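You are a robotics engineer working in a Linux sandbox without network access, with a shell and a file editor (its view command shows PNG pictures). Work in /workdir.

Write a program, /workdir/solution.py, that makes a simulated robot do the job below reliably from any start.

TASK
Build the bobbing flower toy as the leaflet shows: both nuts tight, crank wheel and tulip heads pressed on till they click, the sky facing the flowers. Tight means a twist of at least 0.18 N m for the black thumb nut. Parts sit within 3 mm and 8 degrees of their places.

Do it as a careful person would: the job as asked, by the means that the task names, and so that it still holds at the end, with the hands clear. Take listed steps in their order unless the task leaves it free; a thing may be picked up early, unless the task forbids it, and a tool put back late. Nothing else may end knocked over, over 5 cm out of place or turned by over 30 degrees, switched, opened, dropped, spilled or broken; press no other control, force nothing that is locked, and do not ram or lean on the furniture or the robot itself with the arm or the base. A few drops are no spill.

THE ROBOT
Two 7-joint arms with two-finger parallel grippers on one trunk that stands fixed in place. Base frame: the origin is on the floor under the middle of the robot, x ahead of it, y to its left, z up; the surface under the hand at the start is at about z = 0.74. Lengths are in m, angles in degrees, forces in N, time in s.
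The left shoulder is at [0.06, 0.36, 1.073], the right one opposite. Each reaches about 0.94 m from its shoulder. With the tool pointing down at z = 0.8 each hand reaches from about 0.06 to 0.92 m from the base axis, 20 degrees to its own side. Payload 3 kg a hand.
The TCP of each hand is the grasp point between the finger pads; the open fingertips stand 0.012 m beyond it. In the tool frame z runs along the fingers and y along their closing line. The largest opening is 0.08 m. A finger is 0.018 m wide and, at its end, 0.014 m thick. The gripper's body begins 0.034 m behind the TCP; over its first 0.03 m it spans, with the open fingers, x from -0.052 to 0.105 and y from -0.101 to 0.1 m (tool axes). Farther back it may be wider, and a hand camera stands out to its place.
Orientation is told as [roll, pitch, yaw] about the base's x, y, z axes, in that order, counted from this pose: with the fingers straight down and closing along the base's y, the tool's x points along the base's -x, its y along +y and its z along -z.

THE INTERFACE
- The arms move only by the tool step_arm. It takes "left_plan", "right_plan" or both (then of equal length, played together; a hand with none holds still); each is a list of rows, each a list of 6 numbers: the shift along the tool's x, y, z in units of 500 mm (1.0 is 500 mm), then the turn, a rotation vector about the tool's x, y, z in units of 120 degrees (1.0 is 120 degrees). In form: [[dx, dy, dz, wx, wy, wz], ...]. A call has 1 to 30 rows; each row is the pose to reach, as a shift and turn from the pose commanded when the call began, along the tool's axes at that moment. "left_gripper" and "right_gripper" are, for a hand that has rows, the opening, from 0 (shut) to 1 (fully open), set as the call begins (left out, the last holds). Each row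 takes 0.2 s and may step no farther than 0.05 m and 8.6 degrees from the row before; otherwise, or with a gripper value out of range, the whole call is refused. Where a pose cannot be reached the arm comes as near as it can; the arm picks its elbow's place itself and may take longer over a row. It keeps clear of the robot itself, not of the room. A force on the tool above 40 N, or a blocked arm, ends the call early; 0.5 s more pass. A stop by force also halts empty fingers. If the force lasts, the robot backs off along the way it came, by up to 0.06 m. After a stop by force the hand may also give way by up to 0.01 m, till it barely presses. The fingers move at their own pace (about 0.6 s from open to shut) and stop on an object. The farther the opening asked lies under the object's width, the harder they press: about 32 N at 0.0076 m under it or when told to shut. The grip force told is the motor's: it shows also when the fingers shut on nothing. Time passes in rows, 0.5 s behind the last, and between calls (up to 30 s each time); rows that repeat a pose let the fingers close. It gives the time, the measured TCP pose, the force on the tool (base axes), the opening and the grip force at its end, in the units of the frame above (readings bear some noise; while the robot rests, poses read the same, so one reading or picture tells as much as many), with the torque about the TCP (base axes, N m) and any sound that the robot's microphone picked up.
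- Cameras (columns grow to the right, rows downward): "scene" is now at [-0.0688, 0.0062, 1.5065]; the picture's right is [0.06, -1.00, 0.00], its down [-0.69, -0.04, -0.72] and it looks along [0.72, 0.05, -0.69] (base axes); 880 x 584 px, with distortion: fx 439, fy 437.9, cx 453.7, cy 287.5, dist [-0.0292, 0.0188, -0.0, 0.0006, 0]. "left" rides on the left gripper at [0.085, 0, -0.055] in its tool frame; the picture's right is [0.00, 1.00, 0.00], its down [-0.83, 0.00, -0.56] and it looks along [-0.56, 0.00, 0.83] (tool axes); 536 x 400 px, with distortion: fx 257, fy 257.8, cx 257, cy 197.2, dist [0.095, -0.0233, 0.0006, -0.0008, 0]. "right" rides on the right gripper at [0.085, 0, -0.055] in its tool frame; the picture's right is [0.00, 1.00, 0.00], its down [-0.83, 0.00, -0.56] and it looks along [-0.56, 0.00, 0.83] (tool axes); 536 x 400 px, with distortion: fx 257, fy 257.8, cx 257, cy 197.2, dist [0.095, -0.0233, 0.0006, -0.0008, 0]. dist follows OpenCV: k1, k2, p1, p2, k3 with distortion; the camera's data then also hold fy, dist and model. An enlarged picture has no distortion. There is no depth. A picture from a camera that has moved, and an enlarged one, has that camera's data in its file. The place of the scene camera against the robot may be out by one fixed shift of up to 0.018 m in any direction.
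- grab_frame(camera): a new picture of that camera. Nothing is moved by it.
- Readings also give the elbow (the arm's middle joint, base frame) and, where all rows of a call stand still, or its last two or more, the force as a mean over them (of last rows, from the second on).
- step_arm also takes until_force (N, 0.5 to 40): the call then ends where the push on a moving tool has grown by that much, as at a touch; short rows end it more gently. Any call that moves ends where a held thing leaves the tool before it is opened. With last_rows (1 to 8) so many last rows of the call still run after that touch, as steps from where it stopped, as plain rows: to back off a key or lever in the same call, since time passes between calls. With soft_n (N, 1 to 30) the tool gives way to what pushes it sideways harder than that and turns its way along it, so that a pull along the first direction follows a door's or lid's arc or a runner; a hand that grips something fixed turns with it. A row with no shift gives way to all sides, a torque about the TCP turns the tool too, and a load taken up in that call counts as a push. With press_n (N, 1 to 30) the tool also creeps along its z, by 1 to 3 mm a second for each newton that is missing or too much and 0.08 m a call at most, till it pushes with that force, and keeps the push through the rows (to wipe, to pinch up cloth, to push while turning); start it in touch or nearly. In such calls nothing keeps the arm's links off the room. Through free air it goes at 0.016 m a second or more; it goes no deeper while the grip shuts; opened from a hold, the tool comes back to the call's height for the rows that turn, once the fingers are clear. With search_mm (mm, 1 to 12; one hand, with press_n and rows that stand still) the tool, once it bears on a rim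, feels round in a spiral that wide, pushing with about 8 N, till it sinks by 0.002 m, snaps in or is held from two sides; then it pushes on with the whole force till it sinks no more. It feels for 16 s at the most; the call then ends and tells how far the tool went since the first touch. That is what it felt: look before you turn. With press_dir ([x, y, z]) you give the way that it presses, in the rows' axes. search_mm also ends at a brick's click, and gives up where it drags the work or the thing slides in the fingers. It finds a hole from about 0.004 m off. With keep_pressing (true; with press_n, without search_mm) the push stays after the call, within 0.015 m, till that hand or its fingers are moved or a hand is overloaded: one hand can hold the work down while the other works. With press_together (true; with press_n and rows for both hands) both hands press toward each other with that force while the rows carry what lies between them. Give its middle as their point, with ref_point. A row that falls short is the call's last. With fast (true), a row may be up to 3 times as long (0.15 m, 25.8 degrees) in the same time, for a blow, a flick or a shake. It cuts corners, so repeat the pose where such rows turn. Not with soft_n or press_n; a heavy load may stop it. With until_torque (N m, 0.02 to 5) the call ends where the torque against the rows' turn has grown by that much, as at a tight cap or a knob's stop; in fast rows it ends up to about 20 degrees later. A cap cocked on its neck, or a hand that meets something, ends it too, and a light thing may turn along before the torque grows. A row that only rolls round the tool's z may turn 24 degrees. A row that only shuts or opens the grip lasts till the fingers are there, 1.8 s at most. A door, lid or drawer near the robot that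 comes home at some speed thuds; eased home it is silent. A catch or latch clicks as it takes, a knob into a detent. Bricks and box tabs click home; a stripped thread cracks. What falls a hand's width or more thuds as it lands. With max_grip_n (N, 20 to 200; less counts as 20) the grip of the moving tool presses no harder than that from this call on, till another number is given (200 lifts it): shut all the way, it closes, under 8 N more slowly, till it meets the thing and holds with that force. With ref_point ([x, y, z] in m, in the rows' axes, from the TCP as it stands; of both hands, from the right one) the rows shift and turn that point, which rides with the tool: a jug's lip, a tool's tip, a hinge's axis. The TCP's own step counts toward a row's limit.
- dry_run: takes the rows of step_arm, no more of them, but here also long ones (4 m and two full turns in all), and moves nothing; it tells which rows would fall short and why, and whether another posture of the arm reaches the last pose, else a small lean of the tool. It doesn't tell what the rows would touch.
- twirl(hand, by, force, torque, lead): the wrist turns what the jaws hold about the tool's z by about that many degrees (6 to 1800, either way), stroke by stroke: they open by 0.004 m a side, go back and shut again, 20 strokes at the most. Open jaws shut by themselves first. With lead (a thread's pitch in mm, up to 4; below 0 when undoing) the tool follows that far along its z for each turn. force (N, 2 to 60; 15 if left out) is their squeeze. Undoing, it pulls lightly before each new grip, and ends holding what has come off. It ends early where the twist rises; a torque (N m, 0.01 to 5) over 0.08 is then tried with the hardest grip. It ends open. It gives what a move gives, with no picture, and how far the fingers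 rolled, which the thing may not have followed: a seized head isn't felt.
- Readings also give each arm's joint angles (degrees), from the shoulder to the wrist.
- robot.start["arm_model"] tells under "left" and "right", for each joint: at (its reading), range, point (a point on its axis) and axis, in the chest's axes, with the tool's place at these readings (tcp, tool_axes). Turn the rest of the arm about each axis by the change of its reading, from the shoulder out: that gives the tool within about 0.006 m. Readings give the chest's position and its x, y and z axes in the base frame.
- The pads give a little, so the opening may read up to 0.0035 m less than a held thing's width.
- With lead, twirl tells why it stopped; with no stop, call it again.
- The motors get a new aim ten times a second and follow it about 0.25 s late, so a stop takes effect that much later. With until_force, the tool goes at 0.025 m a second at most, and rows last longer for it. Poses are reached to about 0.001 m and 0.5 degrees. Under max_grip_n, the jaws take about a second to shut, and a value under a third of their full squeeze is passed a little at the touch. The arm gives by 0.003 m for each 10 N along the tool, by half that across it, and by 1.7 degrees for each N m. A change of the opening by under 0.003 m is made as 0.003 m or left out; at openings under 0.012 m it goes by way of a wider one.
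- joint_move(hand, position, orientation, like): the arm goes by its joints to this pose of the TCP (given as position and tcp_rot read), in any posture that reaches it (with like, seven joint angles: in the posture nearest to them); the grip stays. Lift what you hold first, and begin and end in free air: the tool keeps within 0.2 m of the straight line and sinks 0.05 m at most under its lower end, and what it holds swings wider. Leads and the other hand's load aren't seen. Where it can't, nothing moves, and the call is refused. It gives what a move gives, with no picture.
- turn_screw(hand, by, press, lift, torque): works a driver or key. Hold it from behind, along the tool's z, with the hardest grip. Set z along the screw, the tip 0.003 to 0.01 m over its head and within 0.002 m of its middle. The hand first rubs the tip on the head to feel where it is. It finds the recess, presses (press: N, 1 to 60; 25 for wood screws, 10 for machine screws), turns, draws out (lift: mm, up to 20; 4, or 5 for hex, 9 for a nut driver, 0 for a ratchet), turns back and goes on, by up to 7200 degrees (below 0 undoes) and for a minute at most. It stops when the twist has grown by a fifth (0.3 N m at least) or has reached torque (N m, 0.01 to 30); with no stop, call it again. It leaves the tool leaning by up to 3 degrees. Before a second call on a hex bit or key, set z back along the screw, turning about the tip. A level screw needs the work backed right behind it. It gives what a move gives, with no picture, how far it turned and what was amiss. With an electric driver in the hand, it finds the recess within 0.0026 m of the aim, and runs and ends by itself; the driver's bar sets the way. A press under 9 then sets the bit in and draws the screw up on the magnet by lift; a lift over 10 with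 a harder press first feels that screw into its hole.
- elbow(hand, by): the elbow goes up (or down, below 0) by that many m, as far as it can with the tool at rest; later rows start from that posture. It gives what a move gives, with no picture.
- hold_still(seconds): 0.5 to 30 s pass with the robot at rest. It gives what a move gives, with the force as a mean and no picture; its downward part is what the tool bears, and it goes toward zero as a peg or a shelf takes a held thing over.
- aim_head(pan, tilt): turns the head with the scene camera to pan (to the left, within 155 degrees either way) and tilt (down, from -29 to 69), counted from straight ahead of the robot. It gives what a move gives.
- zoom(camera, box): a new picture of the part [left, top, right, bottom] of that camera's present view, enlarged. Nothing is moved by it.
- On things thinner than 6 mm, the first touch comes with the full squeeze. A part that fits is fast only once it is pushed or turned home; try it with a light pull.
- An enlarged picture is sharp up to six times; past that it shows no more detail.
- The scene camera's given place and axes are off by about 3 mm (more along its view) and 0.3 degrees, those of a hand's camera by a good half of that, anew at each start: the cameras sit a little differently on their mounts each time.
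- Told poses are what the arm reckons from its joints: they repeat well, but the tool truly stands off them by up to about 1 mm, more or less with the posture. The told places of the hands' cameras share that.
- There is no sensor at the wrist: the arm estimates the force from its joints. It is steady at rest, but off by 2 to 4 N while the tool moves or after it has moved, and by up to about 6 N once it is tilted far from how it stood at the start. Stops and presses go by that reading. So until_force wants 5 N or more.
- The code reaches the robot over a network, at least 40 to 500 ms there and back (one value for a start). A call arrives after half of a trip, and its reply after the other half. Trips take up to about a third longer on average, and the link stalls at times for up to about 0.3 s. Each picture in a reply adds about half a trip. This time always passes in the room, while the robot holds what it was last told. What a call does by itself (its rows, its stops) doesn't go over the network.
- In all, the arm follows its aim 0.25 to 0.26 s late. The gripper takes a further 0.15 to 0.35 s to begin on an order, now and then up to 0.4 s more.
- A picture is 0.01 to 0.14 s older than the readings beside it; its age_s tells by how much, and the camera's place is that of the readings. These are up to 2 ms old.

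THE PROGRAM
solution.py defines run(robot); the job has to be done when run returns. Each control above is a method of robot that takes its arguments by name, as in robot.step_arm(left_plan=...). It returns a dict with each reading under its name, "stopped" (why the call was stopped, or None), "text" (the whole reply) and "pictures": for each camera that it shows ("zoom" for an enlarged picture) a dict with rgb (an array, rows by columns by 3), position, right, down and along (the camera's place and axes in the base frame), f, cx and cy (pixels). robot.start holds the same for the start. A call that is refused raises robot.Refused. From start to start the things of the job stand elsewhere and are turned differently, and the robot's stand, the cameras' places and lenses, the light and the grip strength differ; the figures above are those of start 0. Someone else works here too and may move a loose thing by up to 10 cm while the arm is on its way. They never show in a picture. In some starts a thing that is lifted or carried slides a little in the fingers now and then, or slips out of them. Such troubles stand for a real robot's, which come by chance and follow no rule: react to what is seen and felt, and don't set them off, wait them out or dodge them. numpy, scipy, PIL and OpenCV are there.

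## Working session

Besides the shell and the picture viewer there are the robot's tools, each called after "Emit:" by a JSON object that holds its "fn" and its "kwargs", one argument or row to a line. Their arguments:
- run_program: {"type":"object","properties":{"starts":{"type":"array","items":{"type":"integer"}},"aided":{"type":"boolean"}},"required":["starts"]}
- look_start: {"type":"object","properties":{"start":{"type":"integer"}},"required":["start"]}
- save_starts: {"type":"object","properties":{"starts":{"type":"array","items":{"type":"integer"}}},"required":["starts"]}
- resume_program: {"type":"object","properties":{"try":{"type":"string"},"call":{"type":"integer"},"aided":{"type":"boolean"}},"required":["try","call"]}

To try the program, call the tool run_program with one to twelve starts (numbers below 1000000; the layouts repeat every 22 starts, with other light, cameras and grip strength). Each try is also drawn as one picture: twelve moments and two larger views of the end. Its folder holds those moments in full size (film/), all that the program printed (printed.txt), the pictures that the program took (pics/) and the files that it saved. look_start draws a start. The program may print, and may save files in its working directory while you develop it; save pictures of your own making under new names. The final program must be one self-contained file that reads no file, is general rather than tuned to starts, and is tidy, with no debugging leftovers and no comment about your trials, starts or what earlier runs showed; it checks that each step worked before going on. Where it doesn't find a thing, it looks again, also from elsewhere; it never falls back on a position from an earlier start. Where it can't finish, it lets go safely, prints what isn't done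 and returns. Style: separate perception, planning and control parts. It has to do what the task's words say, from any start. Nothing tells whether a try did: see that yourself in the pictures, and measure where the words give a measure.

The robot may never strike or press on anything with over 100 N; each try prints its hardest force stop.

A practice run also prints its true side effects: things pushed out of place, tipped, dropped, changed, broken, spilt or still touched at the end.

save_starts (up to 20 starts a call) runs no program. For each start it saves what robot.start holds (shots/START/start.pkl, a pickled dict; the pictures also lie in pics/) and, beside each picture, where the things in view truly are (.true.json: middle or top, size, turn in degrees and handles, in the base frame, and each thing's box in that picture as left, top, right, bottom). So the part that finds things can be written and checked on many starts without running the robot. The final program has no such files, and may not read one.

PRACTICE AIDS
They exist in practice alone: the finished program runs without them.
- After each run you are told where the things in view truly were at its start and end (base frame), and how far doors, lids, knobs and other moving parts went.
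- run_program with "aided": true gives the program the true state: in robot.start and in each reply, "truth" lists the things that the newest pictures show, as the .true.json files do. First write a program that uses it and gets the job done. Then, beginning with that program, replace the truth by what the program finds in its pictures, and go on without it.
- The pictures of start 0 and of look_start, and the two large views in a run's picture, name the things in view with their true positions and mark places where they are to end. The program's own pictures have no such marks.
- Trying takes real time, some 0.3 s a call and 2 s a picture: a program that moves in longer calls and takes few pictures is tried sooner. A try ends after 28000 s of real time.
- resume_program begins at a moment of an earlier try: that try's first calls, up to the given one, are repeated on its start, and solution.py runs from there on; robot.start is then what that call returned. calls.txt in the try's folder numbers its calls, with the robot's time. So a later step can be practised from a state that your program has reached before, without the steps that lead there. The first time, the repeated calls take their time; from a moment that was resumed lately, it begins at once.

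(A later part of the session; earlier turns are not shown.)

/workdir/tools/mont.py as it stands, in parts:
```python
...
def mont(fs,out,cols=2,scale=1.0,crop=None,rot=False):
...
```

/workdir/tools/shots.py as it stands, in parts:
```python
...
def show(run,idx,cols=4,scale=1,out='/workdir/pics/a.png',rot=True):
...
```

```bash
cd /workdir && ls -la . dev tools runs && cat dev/lib0.py && cat tools/*.py
```

```text
.:
total 40
drwxr-xr-x  8 agent agent 4096 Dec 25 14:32 .
drwxr-xr-x 22 root  root  4096 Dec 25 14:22 ..
drwxr-xr-x  3 agent agent 4096 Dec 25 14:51 dev
drwxr-xr-x  2 agent agent 4096 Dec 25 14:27 pics
drwxr-xr-x 36 agent agent 4096 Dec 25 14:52 runs
drwxr-xr-x 26 agent agent 4096 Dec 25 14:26 shots
-rw-r--r--  1 agent agent 2988 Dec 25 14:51 solution.py
drwxr-xr-x  3 agent agent 4096 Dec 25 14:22 start0
drwxr-xr-x  2 agent agent 4096 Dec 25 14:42 tools

dev:
total 16
drwxr-xr-x 3 agent agent 4096 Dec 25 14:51 .
drwxr-xr-x 8 agent agent 4096 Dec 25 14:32 ..
drwxr-xr-x 2 agent agent 4096 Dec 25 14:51 __pycache__
-rw-r--r-- 1 agent agent 3269 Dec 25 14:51 lib0.py

runs:
total 144
drwxr-xr-x 36 agent agent 4096 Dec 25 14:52 .
drwxr-xr-x  8 agent agent 4096 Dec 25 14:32 ..
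drwxr-xr-x  4 agent agent 4096 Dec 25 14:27 003_start0
drwxr-xr-x  4 agent agent 4096 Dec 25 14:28 004_start1
drwxr-xr-x  4 agent agent 4096 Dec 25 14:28 004_start10
drwxr-xr-x  4 agent agent 4096 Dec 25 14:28 004_start11
drwxr-xr-x  4 agent agent 4096 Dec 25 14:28 004_start12
drwxr-xr-x  4 agent agent 4096 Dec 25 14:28 004_start2
drwxr-xr-x  4 agent agent 4096 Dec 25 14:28 004_start3
drwxr-xr-x  4 agent agent 4096 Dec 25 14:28 004_start4
drwxr-xr-x  4 agent agent 4096 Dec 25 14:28 004_start5
drwxr-xr-x  4 agent agent 4096 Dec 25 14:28 004_start6
drwxr-xr-x  4 agent agent 4096 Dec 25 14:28 004_start7
drwxr-xr-x  4 agent agent 4096 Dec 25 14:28 004_start8
drwxr-xr-x  4 agent agent 4096 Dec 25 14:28 004_start9
drwxr-xr-x  4 agent agent 4096 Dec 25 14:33 005_start0
drwxr-xr-x  4 agent agent 4096 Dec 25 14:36 006_start0
drwxr-xr-x  4 agent agent 4096 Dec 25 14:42 007_start0
drwxr-xr-x  4 agent agent 4096 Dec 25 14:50 008_start101
drwxr-xr-x  4 agent agent 4096 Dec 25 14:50 008_start102
drwxr-xr-x  4 agent agent 4096 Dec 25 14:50 008_start103
drwxr-xr-x  4 agent agent 4096 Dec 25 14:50 008_start104
drwxr-xr-x  4 agent agent 4096 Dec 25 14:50 008_start105
drwxr-xr-x  4 agent agent 4096 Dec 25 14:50 008_start106
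drwxr-xr-x  4 agent agent 4096 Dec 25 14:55 009_start102
drwxr-xr-x  4 agent agent 4096 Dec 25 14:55 009_start106
drwxr-xr-x  4 agent agent 4096 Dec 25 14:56 009_start107
drwxr-xr-x  4 agent agent 4096 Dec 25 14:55 009_start108
drwxr-xr-x  4 agent agent 4096 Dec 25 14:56 009_start109
drwxr-xr-x  4 agent agent 4096 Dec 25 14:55 009_start110
drwxr-xr-x  4 agent agent 4096 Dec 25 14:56 009_start111
drwxr-xr-x  4 agent agent 4096 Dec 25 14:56 009_start112
drwxr-xr-x  4 agent agent 4096 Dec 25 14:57 009_start113
drwxr-xr-x  4 agent agent 4096 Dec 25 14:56 009_start114
drwxr-xr-x  4 agent agent 4096 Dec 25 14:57 009_start115
drwxr-xr-x  4 agent agent 4096 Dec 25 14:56 009_start116

tools:
total 20
drwxr-xr-x 2 agent agent 4096 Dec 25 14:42 .
drwxr-xr-x 8 agent agent 4096 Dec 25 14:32 ..
-rw-r--r-- 1 agent agent 1131 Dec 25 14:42 grid.py
-rw-r--r-- 1 agent agent  661 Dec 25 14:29 mont.py
-rw-r--r-- 1 agent agent  492 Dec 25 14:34 shots.py
import numpy as np, pickle, os
from scipy.spatial.transform import Rotation as Rot
R0=np.diag([-1.,1,-1])
def rz(a): return Rot.from_euler('z',a,degrees=True).as_matrix()
def ry(a): return Rot.from_euler('y',a,degrees=True).as_matrix()
def rx(a): return Rot.from_euler('x',a,degrees=True).as_matrix()
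def tool(yaw=0,lean=0,az=None):
    "tool pointing down turned by yaw, fingers leaning outwards by lean towards azimuth az"
    az=yaw if az is None else az
    return rz(az)@ry(-lean)@rz(yaw-az)@R0
CAM=np.array([.085,0,-.055])
class Bot:
    def __init__(s,robot):
        s.r=robot; s.st=robot.start; s.shots=[]; s.log=open('log.txt','w')
    def call(s,name,**k):
        r=getattr(s.r,name)(**k)
        if 'left_position' in r: s.st=r
        if r.get('stopped') and 'as much as was asked' not in r['stopped']: print(name,'stopped:',r['stopped'][:150])
        s.log.write(f"{name} { {a:b for a,b in k.items() if 'plan' not in a} }\n{r['text']}\n\n"); s.log.flush()
        return r
    def pose(s,h): return np.array(s.st[h+'_position'],float), Rot.from_euler('xyz',s.st[h+'_tcp_rot'],degrees=True).as_matrix()@R0
    def rows(s,h,p,R,step=.04,n=None):
        p0,Ra=s.pose(h)
        R=Ra if R is None else R
        d=Ra.T@(np.array(p)-p0); w=np.degrees(Rot.from_matrix(Ra.T@R).as_rotvec())
        n=n or max(1,int(np.ceil(max(np.linalg.norm(d)/step,np.linalg.norm(w)/8))))
        return [list(np.r_[d/.5,w/120]*(i+1)/n) for i in range(n)]
    def move(s,h,p,R=None,step=.04,grip=None,**k):
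        rows=s.rows(h,p,R,step)
        if grip is not None: k[h+'_gripper']=grip/.08
        if len(rows)>30:
            s.call('step_arm',**{h+'_plan':rows[:30]},**k); return s.move(h,p,R,step,grip,**k)
        r=s.call('step_arm',**{h+'_plan':rows},**k)
        e=np.linalg.norm(s.pose(h)[0]-p)
        if e>.003 and not r['stopped']: s.log.write(f'short {h} {p} {e}\n')
        return r
    def grip(s,h,w,**k): return s.call('step_arm',**{h+'_plan':[[0]*6],h+'_gripper':w/.08},**k)
    def frame(s,c,tag=''):
        p=s.call('grab_frame',camera=c)['pictures'][c]; s.keep(p,c,tag); return p
    def keep(s,p,c,tag):
        s.shots.append(dict(p,cam=c,tag=tag,pose=None if c=='scene' else s.pose(c),opening=None if c=='scene' else s.st[c+'_opening']))
    def zoomat(s,c,X,mag,tag='',ref=None):
        if c=='scene':
            pos,ax,f,cx,cy,W,H=ref['position'],np.array([ref['right'],ref['down'],ref['along']]),ref['f'],ref['cx'],ref['cy'],880,584
        else:
            p,R=s.pose(c); pos=p+R@CAM
            ax=(R@np.array([[0,1,0],[-.826,0,-.5637],[-.5637,0,.826]]).T).T; f,cx,cy,W,H=257,257,197.2,536,400
        d=ax@(np.array(X)-pos); u=cx+f*d[0]/d[2]; v=cy+f*d[1]/d[2]
        w,h=W/mag/2,H/mag/2
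        u=np.clip(u,w,W-w); v=np.clip(v,h,H-h)
        p=s.call('zoom',camera=c,box=[int(round(u-w)),int(round(v-h)),int(round(u+w)),int(round(v+h))])['pictures']['zoom']
        s.keep(p,c,tag); return p
    def save(s): pickle.dump(s.shots,open('shots.pkl','wb'))
def viewpose(X,dist,yaw,look,off=20):
    "camera at dist from X, looking at angle `look` from vertical; X is off degrees from the tool axis"
    R=tool(yaw,look-off)
    d=rz(yaw)@np.array([np.sin(np.radians(look)),0,-np.cos(np.radians(look))])
    return np.array(X)-dist*d-R@CAM,R
import numpy as np, cv2
def rectify(s,O,A,B,ra,rb,res=.0005,tick=.01,lab=.02):
    "picture s resampled on plane O + a*A + b*B ; a to the right, b up"
    a=np.arange(ra[0],ra[1],res); b=np.arange(rb[1],rb[0],-res)
    X=np.array(O)+a[None,:,None]*np.array(A)+b[:,None,None]*np.array(B)
    d=(X-s['position'])@np.array([s['right'],s['down'],s['along']]).T
    u=s['cx']+s['f']*d[...,0]/d[...,2]; v=s['cy']+s['f']*d[...,1]/d[...,2]
    im=cv2.remap(s['rgb'],u.astype('f4'),v.astype('f4'),cv2.INTER_CUBIC); o=im.copy()
    for t in np.arange(np.ceil(ra[0]/tick),ra[1]/tick)*tick:
        x=int(round((t-ra[0])/res)); cv2.line(o,(x,0),(x,len(b)),(255,255,0),1)
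    for t in np.arange(np.ceil(rb[0]/tick),rb[1]/tick)*tick:
        y=int(round((rb[1]-t)/res)); cv2.line(o,(0,y),(len(a),y),(255,255,0),1)
    im=cv2.addWeighted(im,.8,o,.2,0)
    for t in np.arange(np.ceil(ra[0]/lab),ra[1]/lab)*lab:
        cv2.putText(im,f'{t*1000:.0f}',(int((t-ra[0])/res)-10,10),0,.35,(255,0,0))
    for t in np.arange(np.ceil(rb[0]/lab),rb[1]/lab)*lab:
        cv2.putText(im,f'{t*1000:.0f}',(0,int((rb[1]-t)/res)+3),0,.35,(255,0,0))
    return im
import sys
from PIL import Image
def mont(fs,out,cols=2,scale=1.0,crop=None,rot=False):
    ims=[Image.open(f).convert('RGB') if isinstance(f,str) else f for f in fs]
    if crop: ims=[im.crop(crop) for im in ims]
    if rot: ims=[im.rotate(180) for im in ims]
    ims=[im.resize((int(im.size[0]*scale),int(im.size[1]*scale)),Image.LANCZOS) for im in ims]
    w=max(i.size[0] for i in ims);h=max(i.size[1] for i in ims)
    W=Image.new('RGB',(cols*w,((len(ims)+cols-1)//cols)*h))
    for i,im in enumerate(ims): W.paste(im,((i%cols)*w,(i//cols)*h))
    W.save(out)
if __name__=='__main__':
    mont(sys.argv[4:],sys.argv[1],int(sys.argv[2]),float(sys.argv[3]))
import sys,pickle; sys.path.insert(0,'/workdir/tools')
from mont import mont
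from PIL import Image, ImageDraw
def show(run,idx,cols=4,scale=1,out='/workdir/pics/a.png',rot=True):
    S=pickle.load(open(f'/workdir/runs/{run}/shots.pkl','rb'))
    ims=[]
    for i in idx:
        im=Image.fromarray(S[i]['rgb'])
        if rot and S[i]['cam']!='scene': im=im.rotate(180)
        ImageDraw.Draw(im).text((3,3),f"{i} {S[i]['tag']}",fill=(255,255,0)); ims.append(im)
    mont(ims,out,cols,scale)
```

View /workdir/start0/pics/000_scene.png

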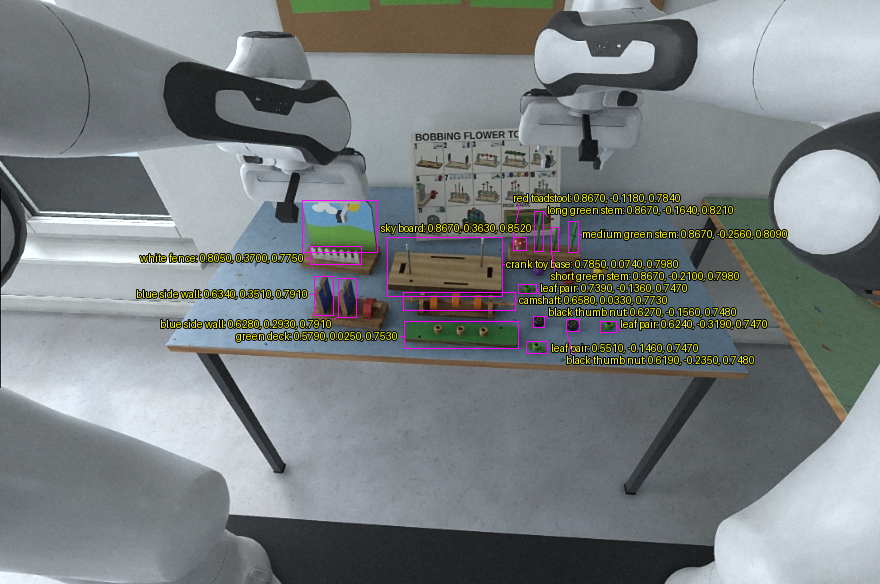

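```bash
cd /workdir && python -c "
import sys; sys.path.insert(0,'tools')
from shots import show
show('005_start0',[7,9,12,15,21,24,30,33,38,40,42,43],3,1,'pics/a.png')
show('005_start0',[44,45,46,47,48,50,53,55,56,59,61,62],3,1,'pics/b.png')
"; cat solution.py; cat shots/0/*scene*.true.json | head -80; ls shots/0 shots/0/pics
```

```text
import sys; sys.path.insert(0,'/workdir/dev')
from lib0 import *
def run(robot):
    b=Bot(robot)
    def truth():
        return b.call('grab_frame',camera='scene')['truth']
    def near(T,name,c):
        l=[t for t in T if t['name']==name]
        return min(l,key=lambda t:np.linalg.norm(np.array(t['centre'])-c)) if l else None
    T0=robot.start['truth']
    if isinstance(T0,dict): T0=T0['things']
    def tr():
        T=truth(); return T['things'] if isinstance(T,dict) else T
    b.move('right',[.5,-.45,1.0],tool()); b.move('left',[.5,.45,1.0],tool())
    ev=[]
    k=int(round(robot.start['left_position'][0]*1e4))%3
    T0=[T0,T0[::-1],T0[3:]+T0[:3]][k]; cnt=0
    for rep in range(2):
      for t0 in T0:
        n=t0['name']
        if n not in('black thumb nut','leaf pair','green deck','blue side wall','camshaft'): continue
        t=near(tr(),n,t0['centre']) or t0
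        if False and np.linalg.norm(np.array(t['centre'])-t0['centre'])>.005: ev.append(('moved before',n,t0['centre'],t['centre']))
        h='left' if t['centre'][1]>-.05 else 'right'
        yaw={'black thumb nut':0,'leaf pair':t['yaw']+180,'green deck':t['yaw'],'blue side wall':t['yaw'],'camshaft':-90}[n]
        z={'black thumb nut':.754,'leaf pair':.754,'green deck':.754,'blue side wall':.806,'camshaft':.775}[n]
        w={'black thumb nut':.045,'leaf pair':.035,'green deck':.072,'blue side wall':.072,'camshaft':.055}[n]
        c=np.array(t['centre']); R=tool(yaw)
        if np.hypot(c[0]-.06,abs(c[1]-(.36 if h=='left' else -.36)))>.785 or (h=='right' and c[0]>.70): continue
        cnt+=1; rep=cnt
        b.move(h,[c[0],c[1],.88],R,grip=w)
        t2=near(tr(),n,c) or t
        if np.linalg.norm(np.array(t2['centre'])-c)>.004: ev.append(('moved on way',n,list(c),t2['centre'],t['yaw'],t2['yaw'],b.st['time'])); b.move(h,[.55,.4 if h=='left' else -.4,.95],R); continue
        r=b.move(h,[c[0],c[1],z],R)
        b.grip(h,0); o=b.st[h+'_opening']; tg=b.st['time']
        if o<.003: ev.append(('missed',n,rep)); b.grip(h,w); b.move(h,[c[0],c[1],.93],R); continue
        lost=False
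        for q in([c[0],c[1],.92],[.55,.3 if h=='left' else -.35,.93],[c[0],c[1],.92],[c[0],c[1],z+.03]):
            r=b.move(h,q,R)
            if r['stopped'] or abs(b.st[h+'_opening']-o)>.002:
                ev.append(('lost',n,rep,np.round(b.pose(h)[0]-[c[0],c[1],z],3).tolist(),o,b.st[h+'_opening'],round(b.st['time']-tg,1))); lost=True; break
        if not lost:
            t2=near(tr(),n,c+[0,0,.03])
            if t2:
                d=np.array(t2['centre'])-c-(b.pose(h)[0]-[c[0],c[1],z])
                if np.linalg.norm(d)>.004 or abs(t2['tilt']-t['tilt'])>1: ev.append(('slid',n,rep,np.round(d,3).tolist(),t2['tilt'],b.st['time']))
            b.move(h,[c[0],c[1],z+.001],R,until_force=10)
        b.grip(h,w); p=b.pose(h)[0]; b.move(h,[p[0],p[1],.93],R); b.move(h,[.55,.4 if h=='left' else -.4,.95],R)
        if rep==0 and not lost: b.log.write(f'OPEN {n} {o}\n')
    print(k,cnt,ev)
shots/0:
pics
start.pkl

shots/0/pics:
000_left.json
000_left.png
000_left.true.json
000_right.json
000_right.png
000_right.true.json
000_scene.json
000_scene.png
000_scene.true.jsoncat: 'shots/0/*scene*.true.json': No such file or directory
```

View /workdir/pics/a.png

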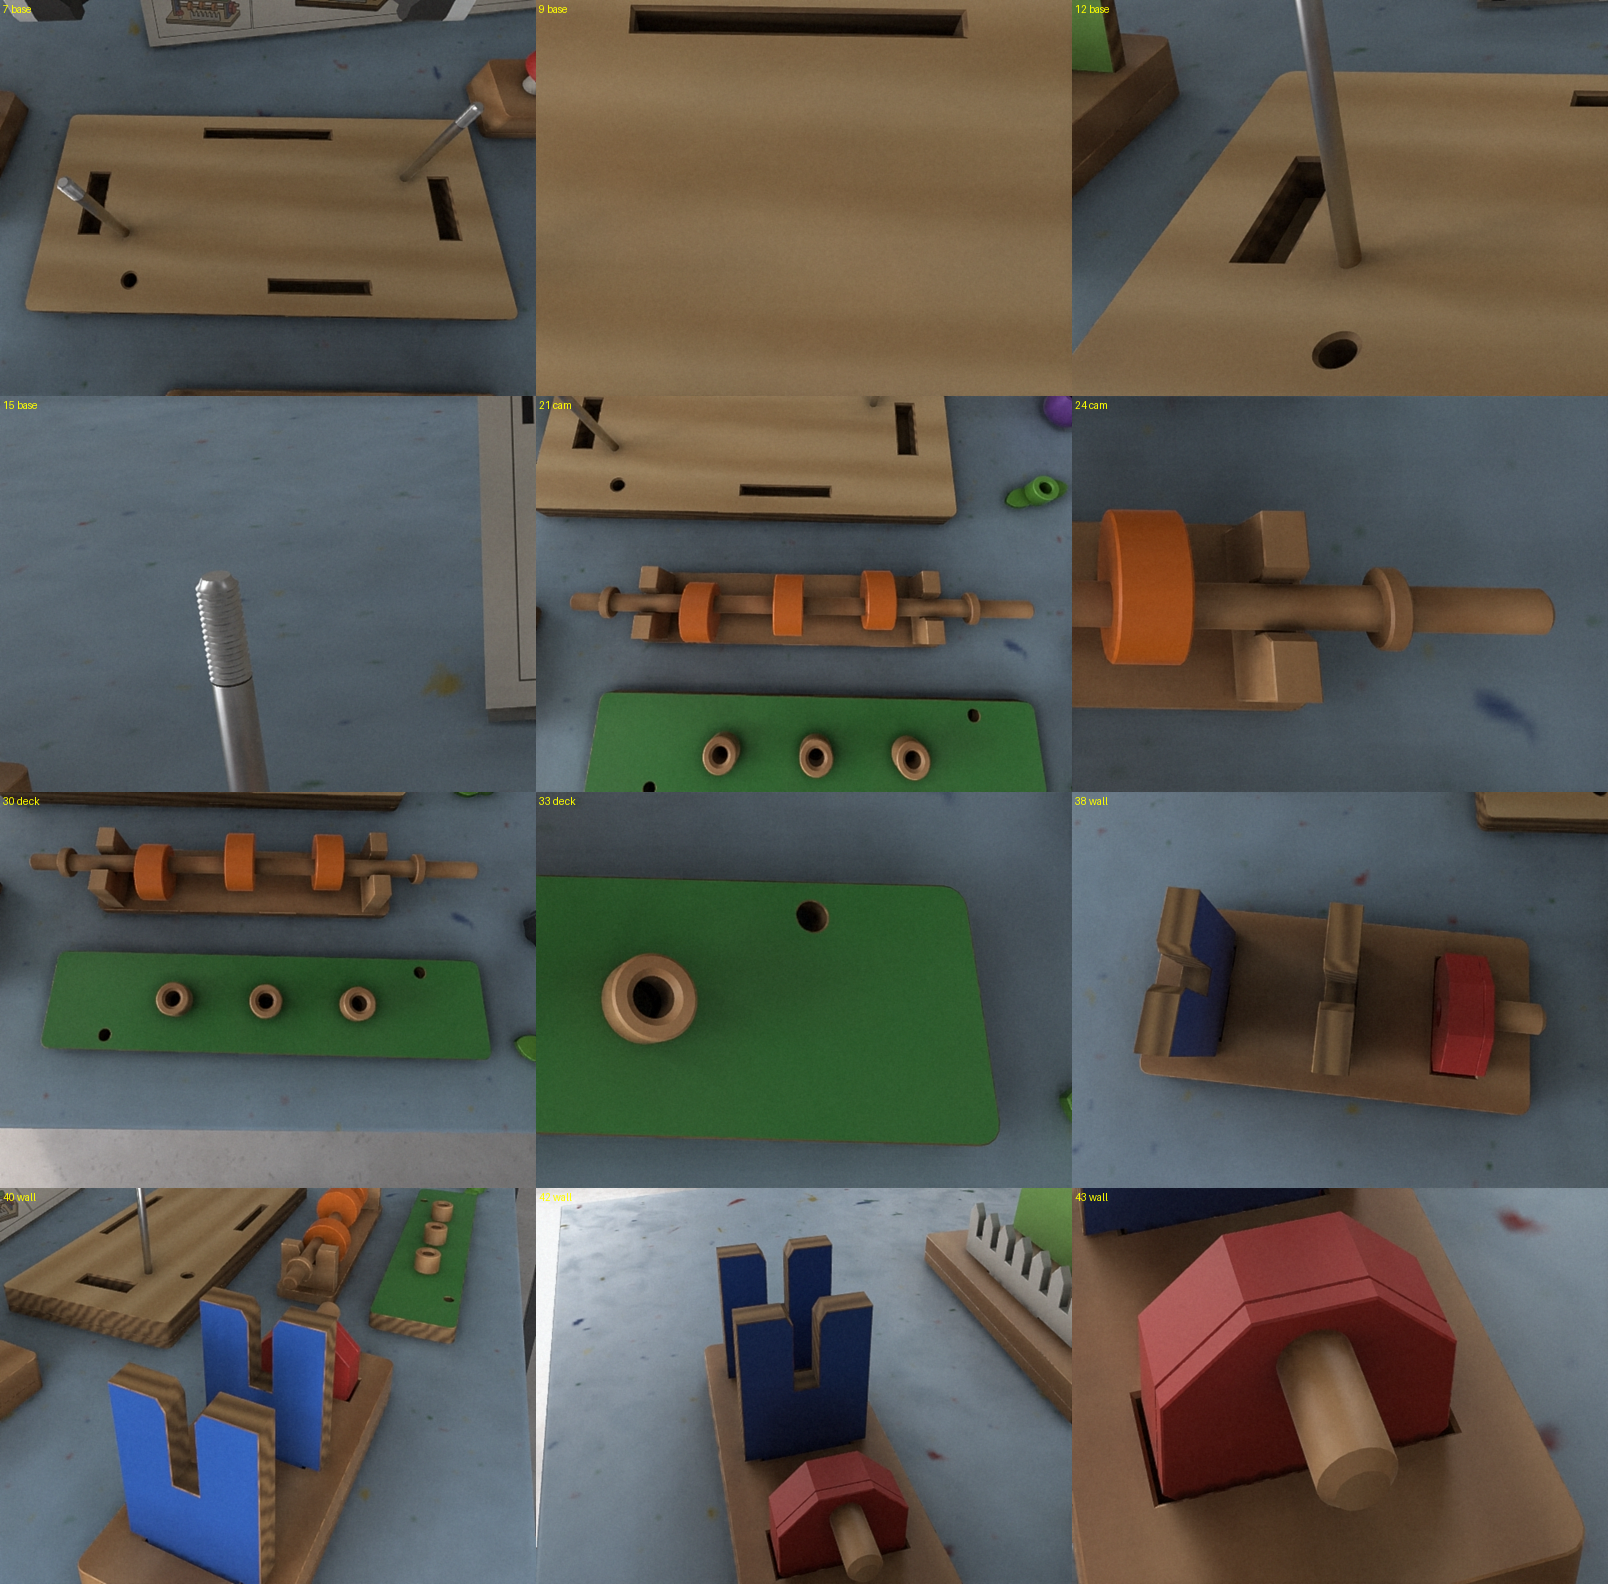

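View /workdir/pics/b.png

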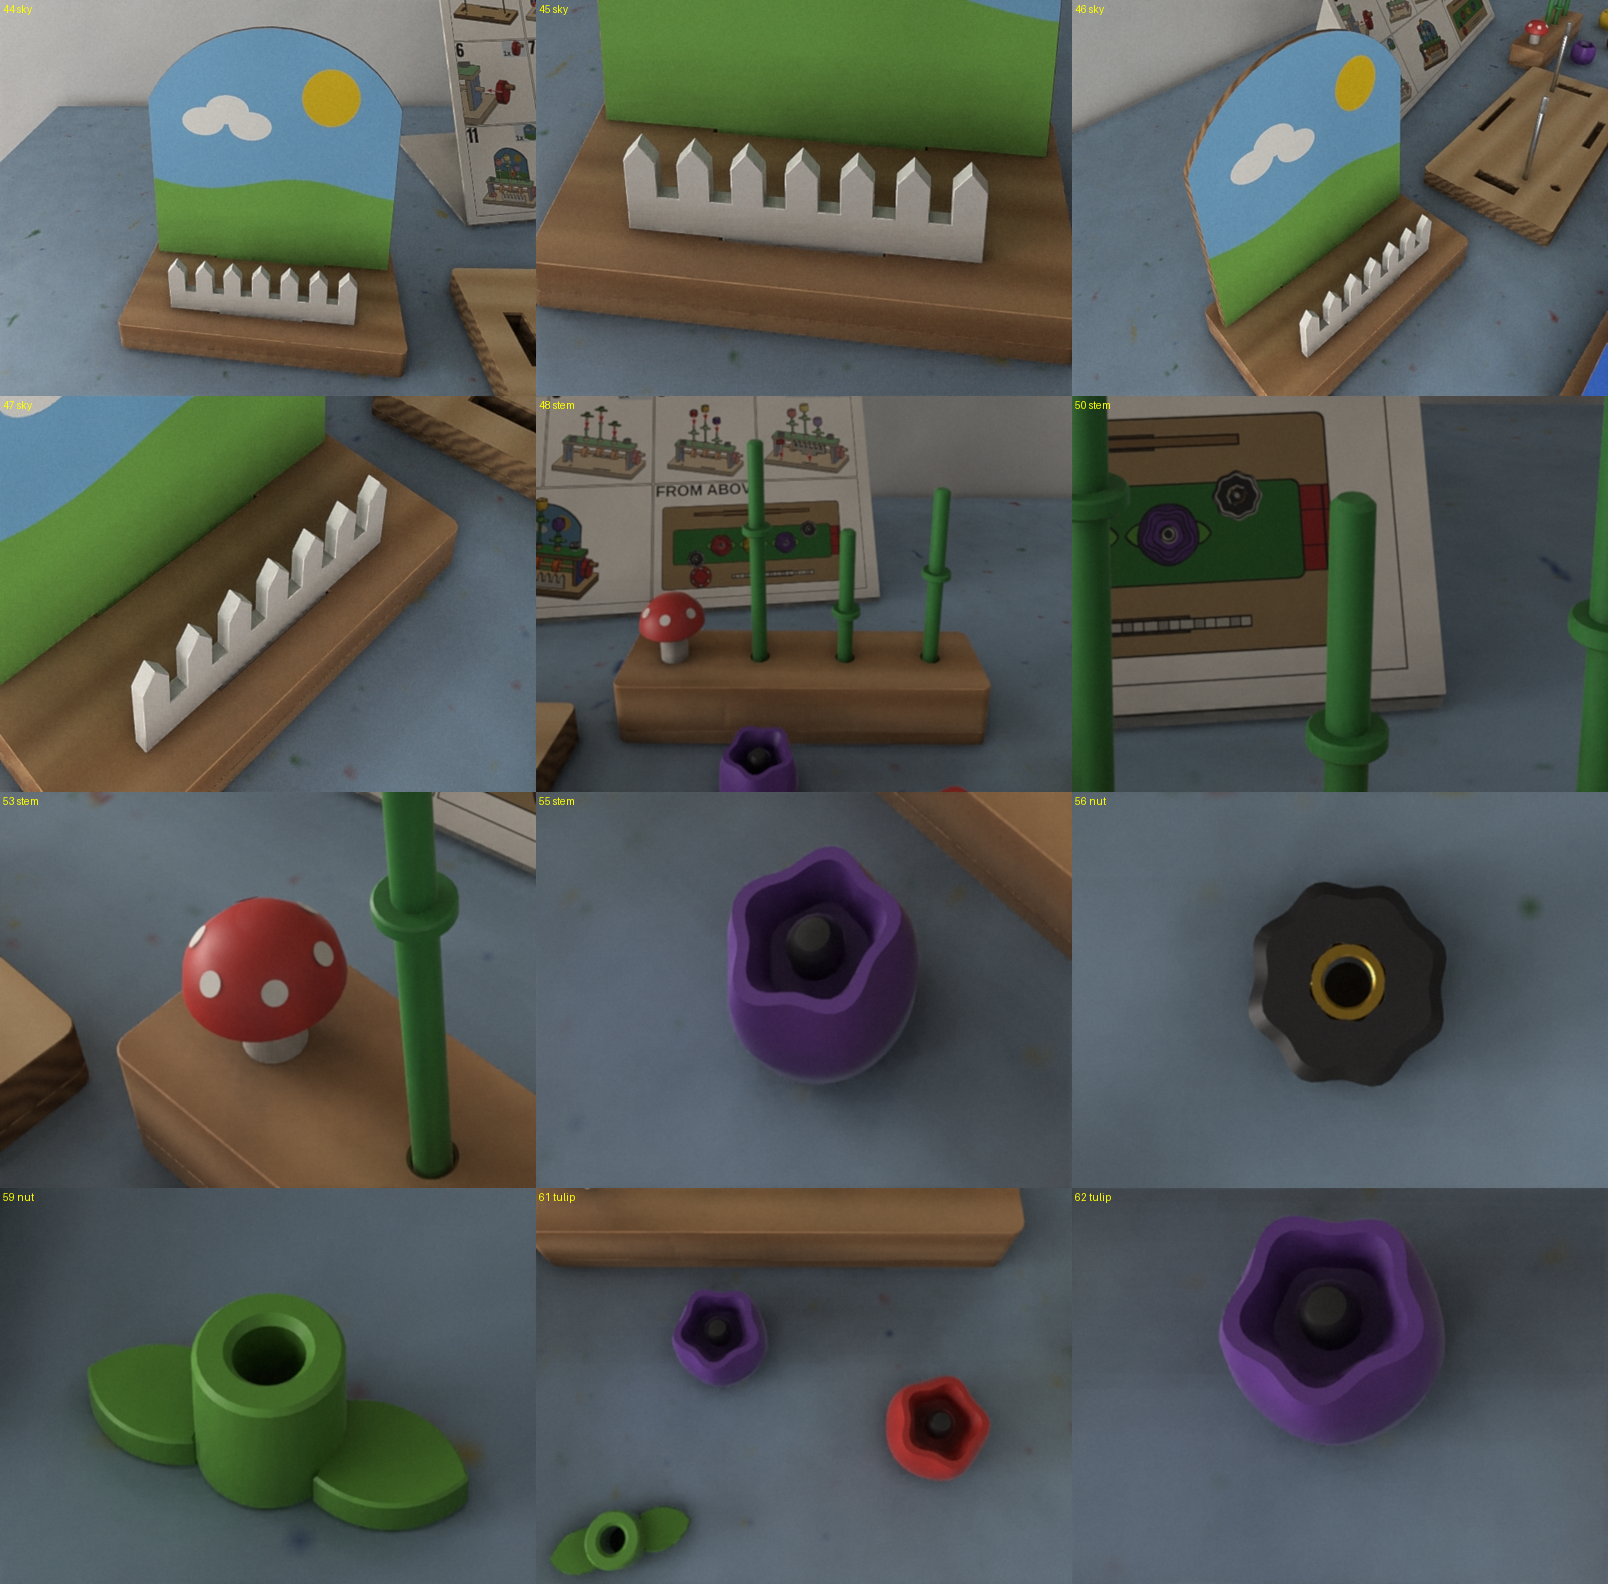

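```bash
cd /workdir && python -c "
import sys; sys.path.insert(0,'tools')
from shots import show
from mont import mont
import pickle
S=pickle.load(open('runs/007_start0/shots.pkl','rb'))
print([(i,s['tag'],s['cam'],s['opening'],round(s['f'])) for i,s in enumerate(S)])
mont([f'shots/{i}/pics/000_scene.png' for i in range(1,13)],'pics/a.png',3,1.2,crop=(220,120,680,420))
"; cat shots/0/pics/000_scene.true.json | head -c 1500
```

```text
[(0, 'fingers', 'left', 0.0801, 1048), (1, 'fingers', 'left', 0.0801, 1049), (2, 'fingers', 'left', 0.0801, 410), (3, 'fingers', 'left', 0.05, 1051), (4, 'fingers', 'left', 0.05, 1051), (5, 'fingers', 'left', 0.05, 550), (6, 'fingers', 'left', 0.0199, 861), (7, 'fingers', 'right', 0.0801, 1048), (8, 'fingers', 'right', 0.0801, 1049), (9, 'fingers', 'right', 0.0801, 410), (10, 'fingers', 'right', 0.05, 1051), (11, 'fingers', 'right', 0.05, 1051), (12, 'fingers', 'right', 0.05, 550), (13, 'fingers', 'right', 0.0199, 861), (14, 'hand', 'right', 0.0199, 493), (15, 'hand', 'right', 0.0199, 493), (16, 'hand', 'right', 0.0199, 493), (17, 'hand', 'right', 0.0199, 440), (18, 'hand', 'right', 0.0199, 440), (19, 'hand', 'right', 0.0199, 440), (20, 'hand', 'right', 0.0199, 467)]
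{"time_s": 0.0, "things": [{"name": "crank toy base", "centre": [0.785, 0.074, 0.798], "size": [0.29, 0.132, 0.117], "yaw": -91.0, "tilt": 0, "foot_top_z": [0.74, 0.857], "box": [387, 237, 502, 296]}, {"name": "blue side wall", "centre": [0.634, 0.351, 0.791], "size": [0.012, 0.056, 0.086], "yaw": -95.0, "tilt": 0, "foot_top_z": [0.748, 0.834], "box": [314, 276, 333, 315]}, {"name": "blue side wall", "centre": [0.628, 0.293, 0.791], "size": [0.012, 0.056, 0.086], "yaw": -95.0, "tilt": 0, "foot_top_z": [0.748, 0.834], "box": [338, 278, 356, 317]}, {"name": "camshaft", "centre": [0.658, 0.033, 0.773], "size": [0.041, 0.043, 0.268], "yaw": 99.0, "tilt": 90, "foot_top_z": [0.753, 0.794], "box": [403, 292, 515, 310]}, {"name": "green deck", "centre": [0.579, 0.025, 0.753], "size": [0.256, 0.056, 0.026], "yaw": -91.0, "tilt": 0, "foot_top_z": [0.74, 0.766], "box": [404, 321, 518, 348]}, {"name": "medium green stem", "centre": [0.867, -0.256, 0.809], "size": [0.015, 0.015, 0.122], "yaw": -90.0, "tilt": 0, "foot_top_z": [0.748, 0.87], "box": [568, 221, 578, 252]}, {"name": "leaf pair", "centre": [0.739, -0.136, 0.747], "size": [0.048, 0.018, 0.015], "yaw": -75.0, "tilt": 0, "foot_top_z": [0.74, 0.755], "box": [518, 284, 536, 293]}, {"name": "long green stem", "centre": [0.867, -0.164, 0.821], "size": [0.015, 0.015, 0.146], "yaw": -90.0, "tilt": 0, "foot_top_z": [0.748, 0.894], "box": [534, 211, 543, 251]}, {"name": "leaf pair", "centre": [0.551, -0.146, 0.747], "size": [0.048, 0.018,
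```

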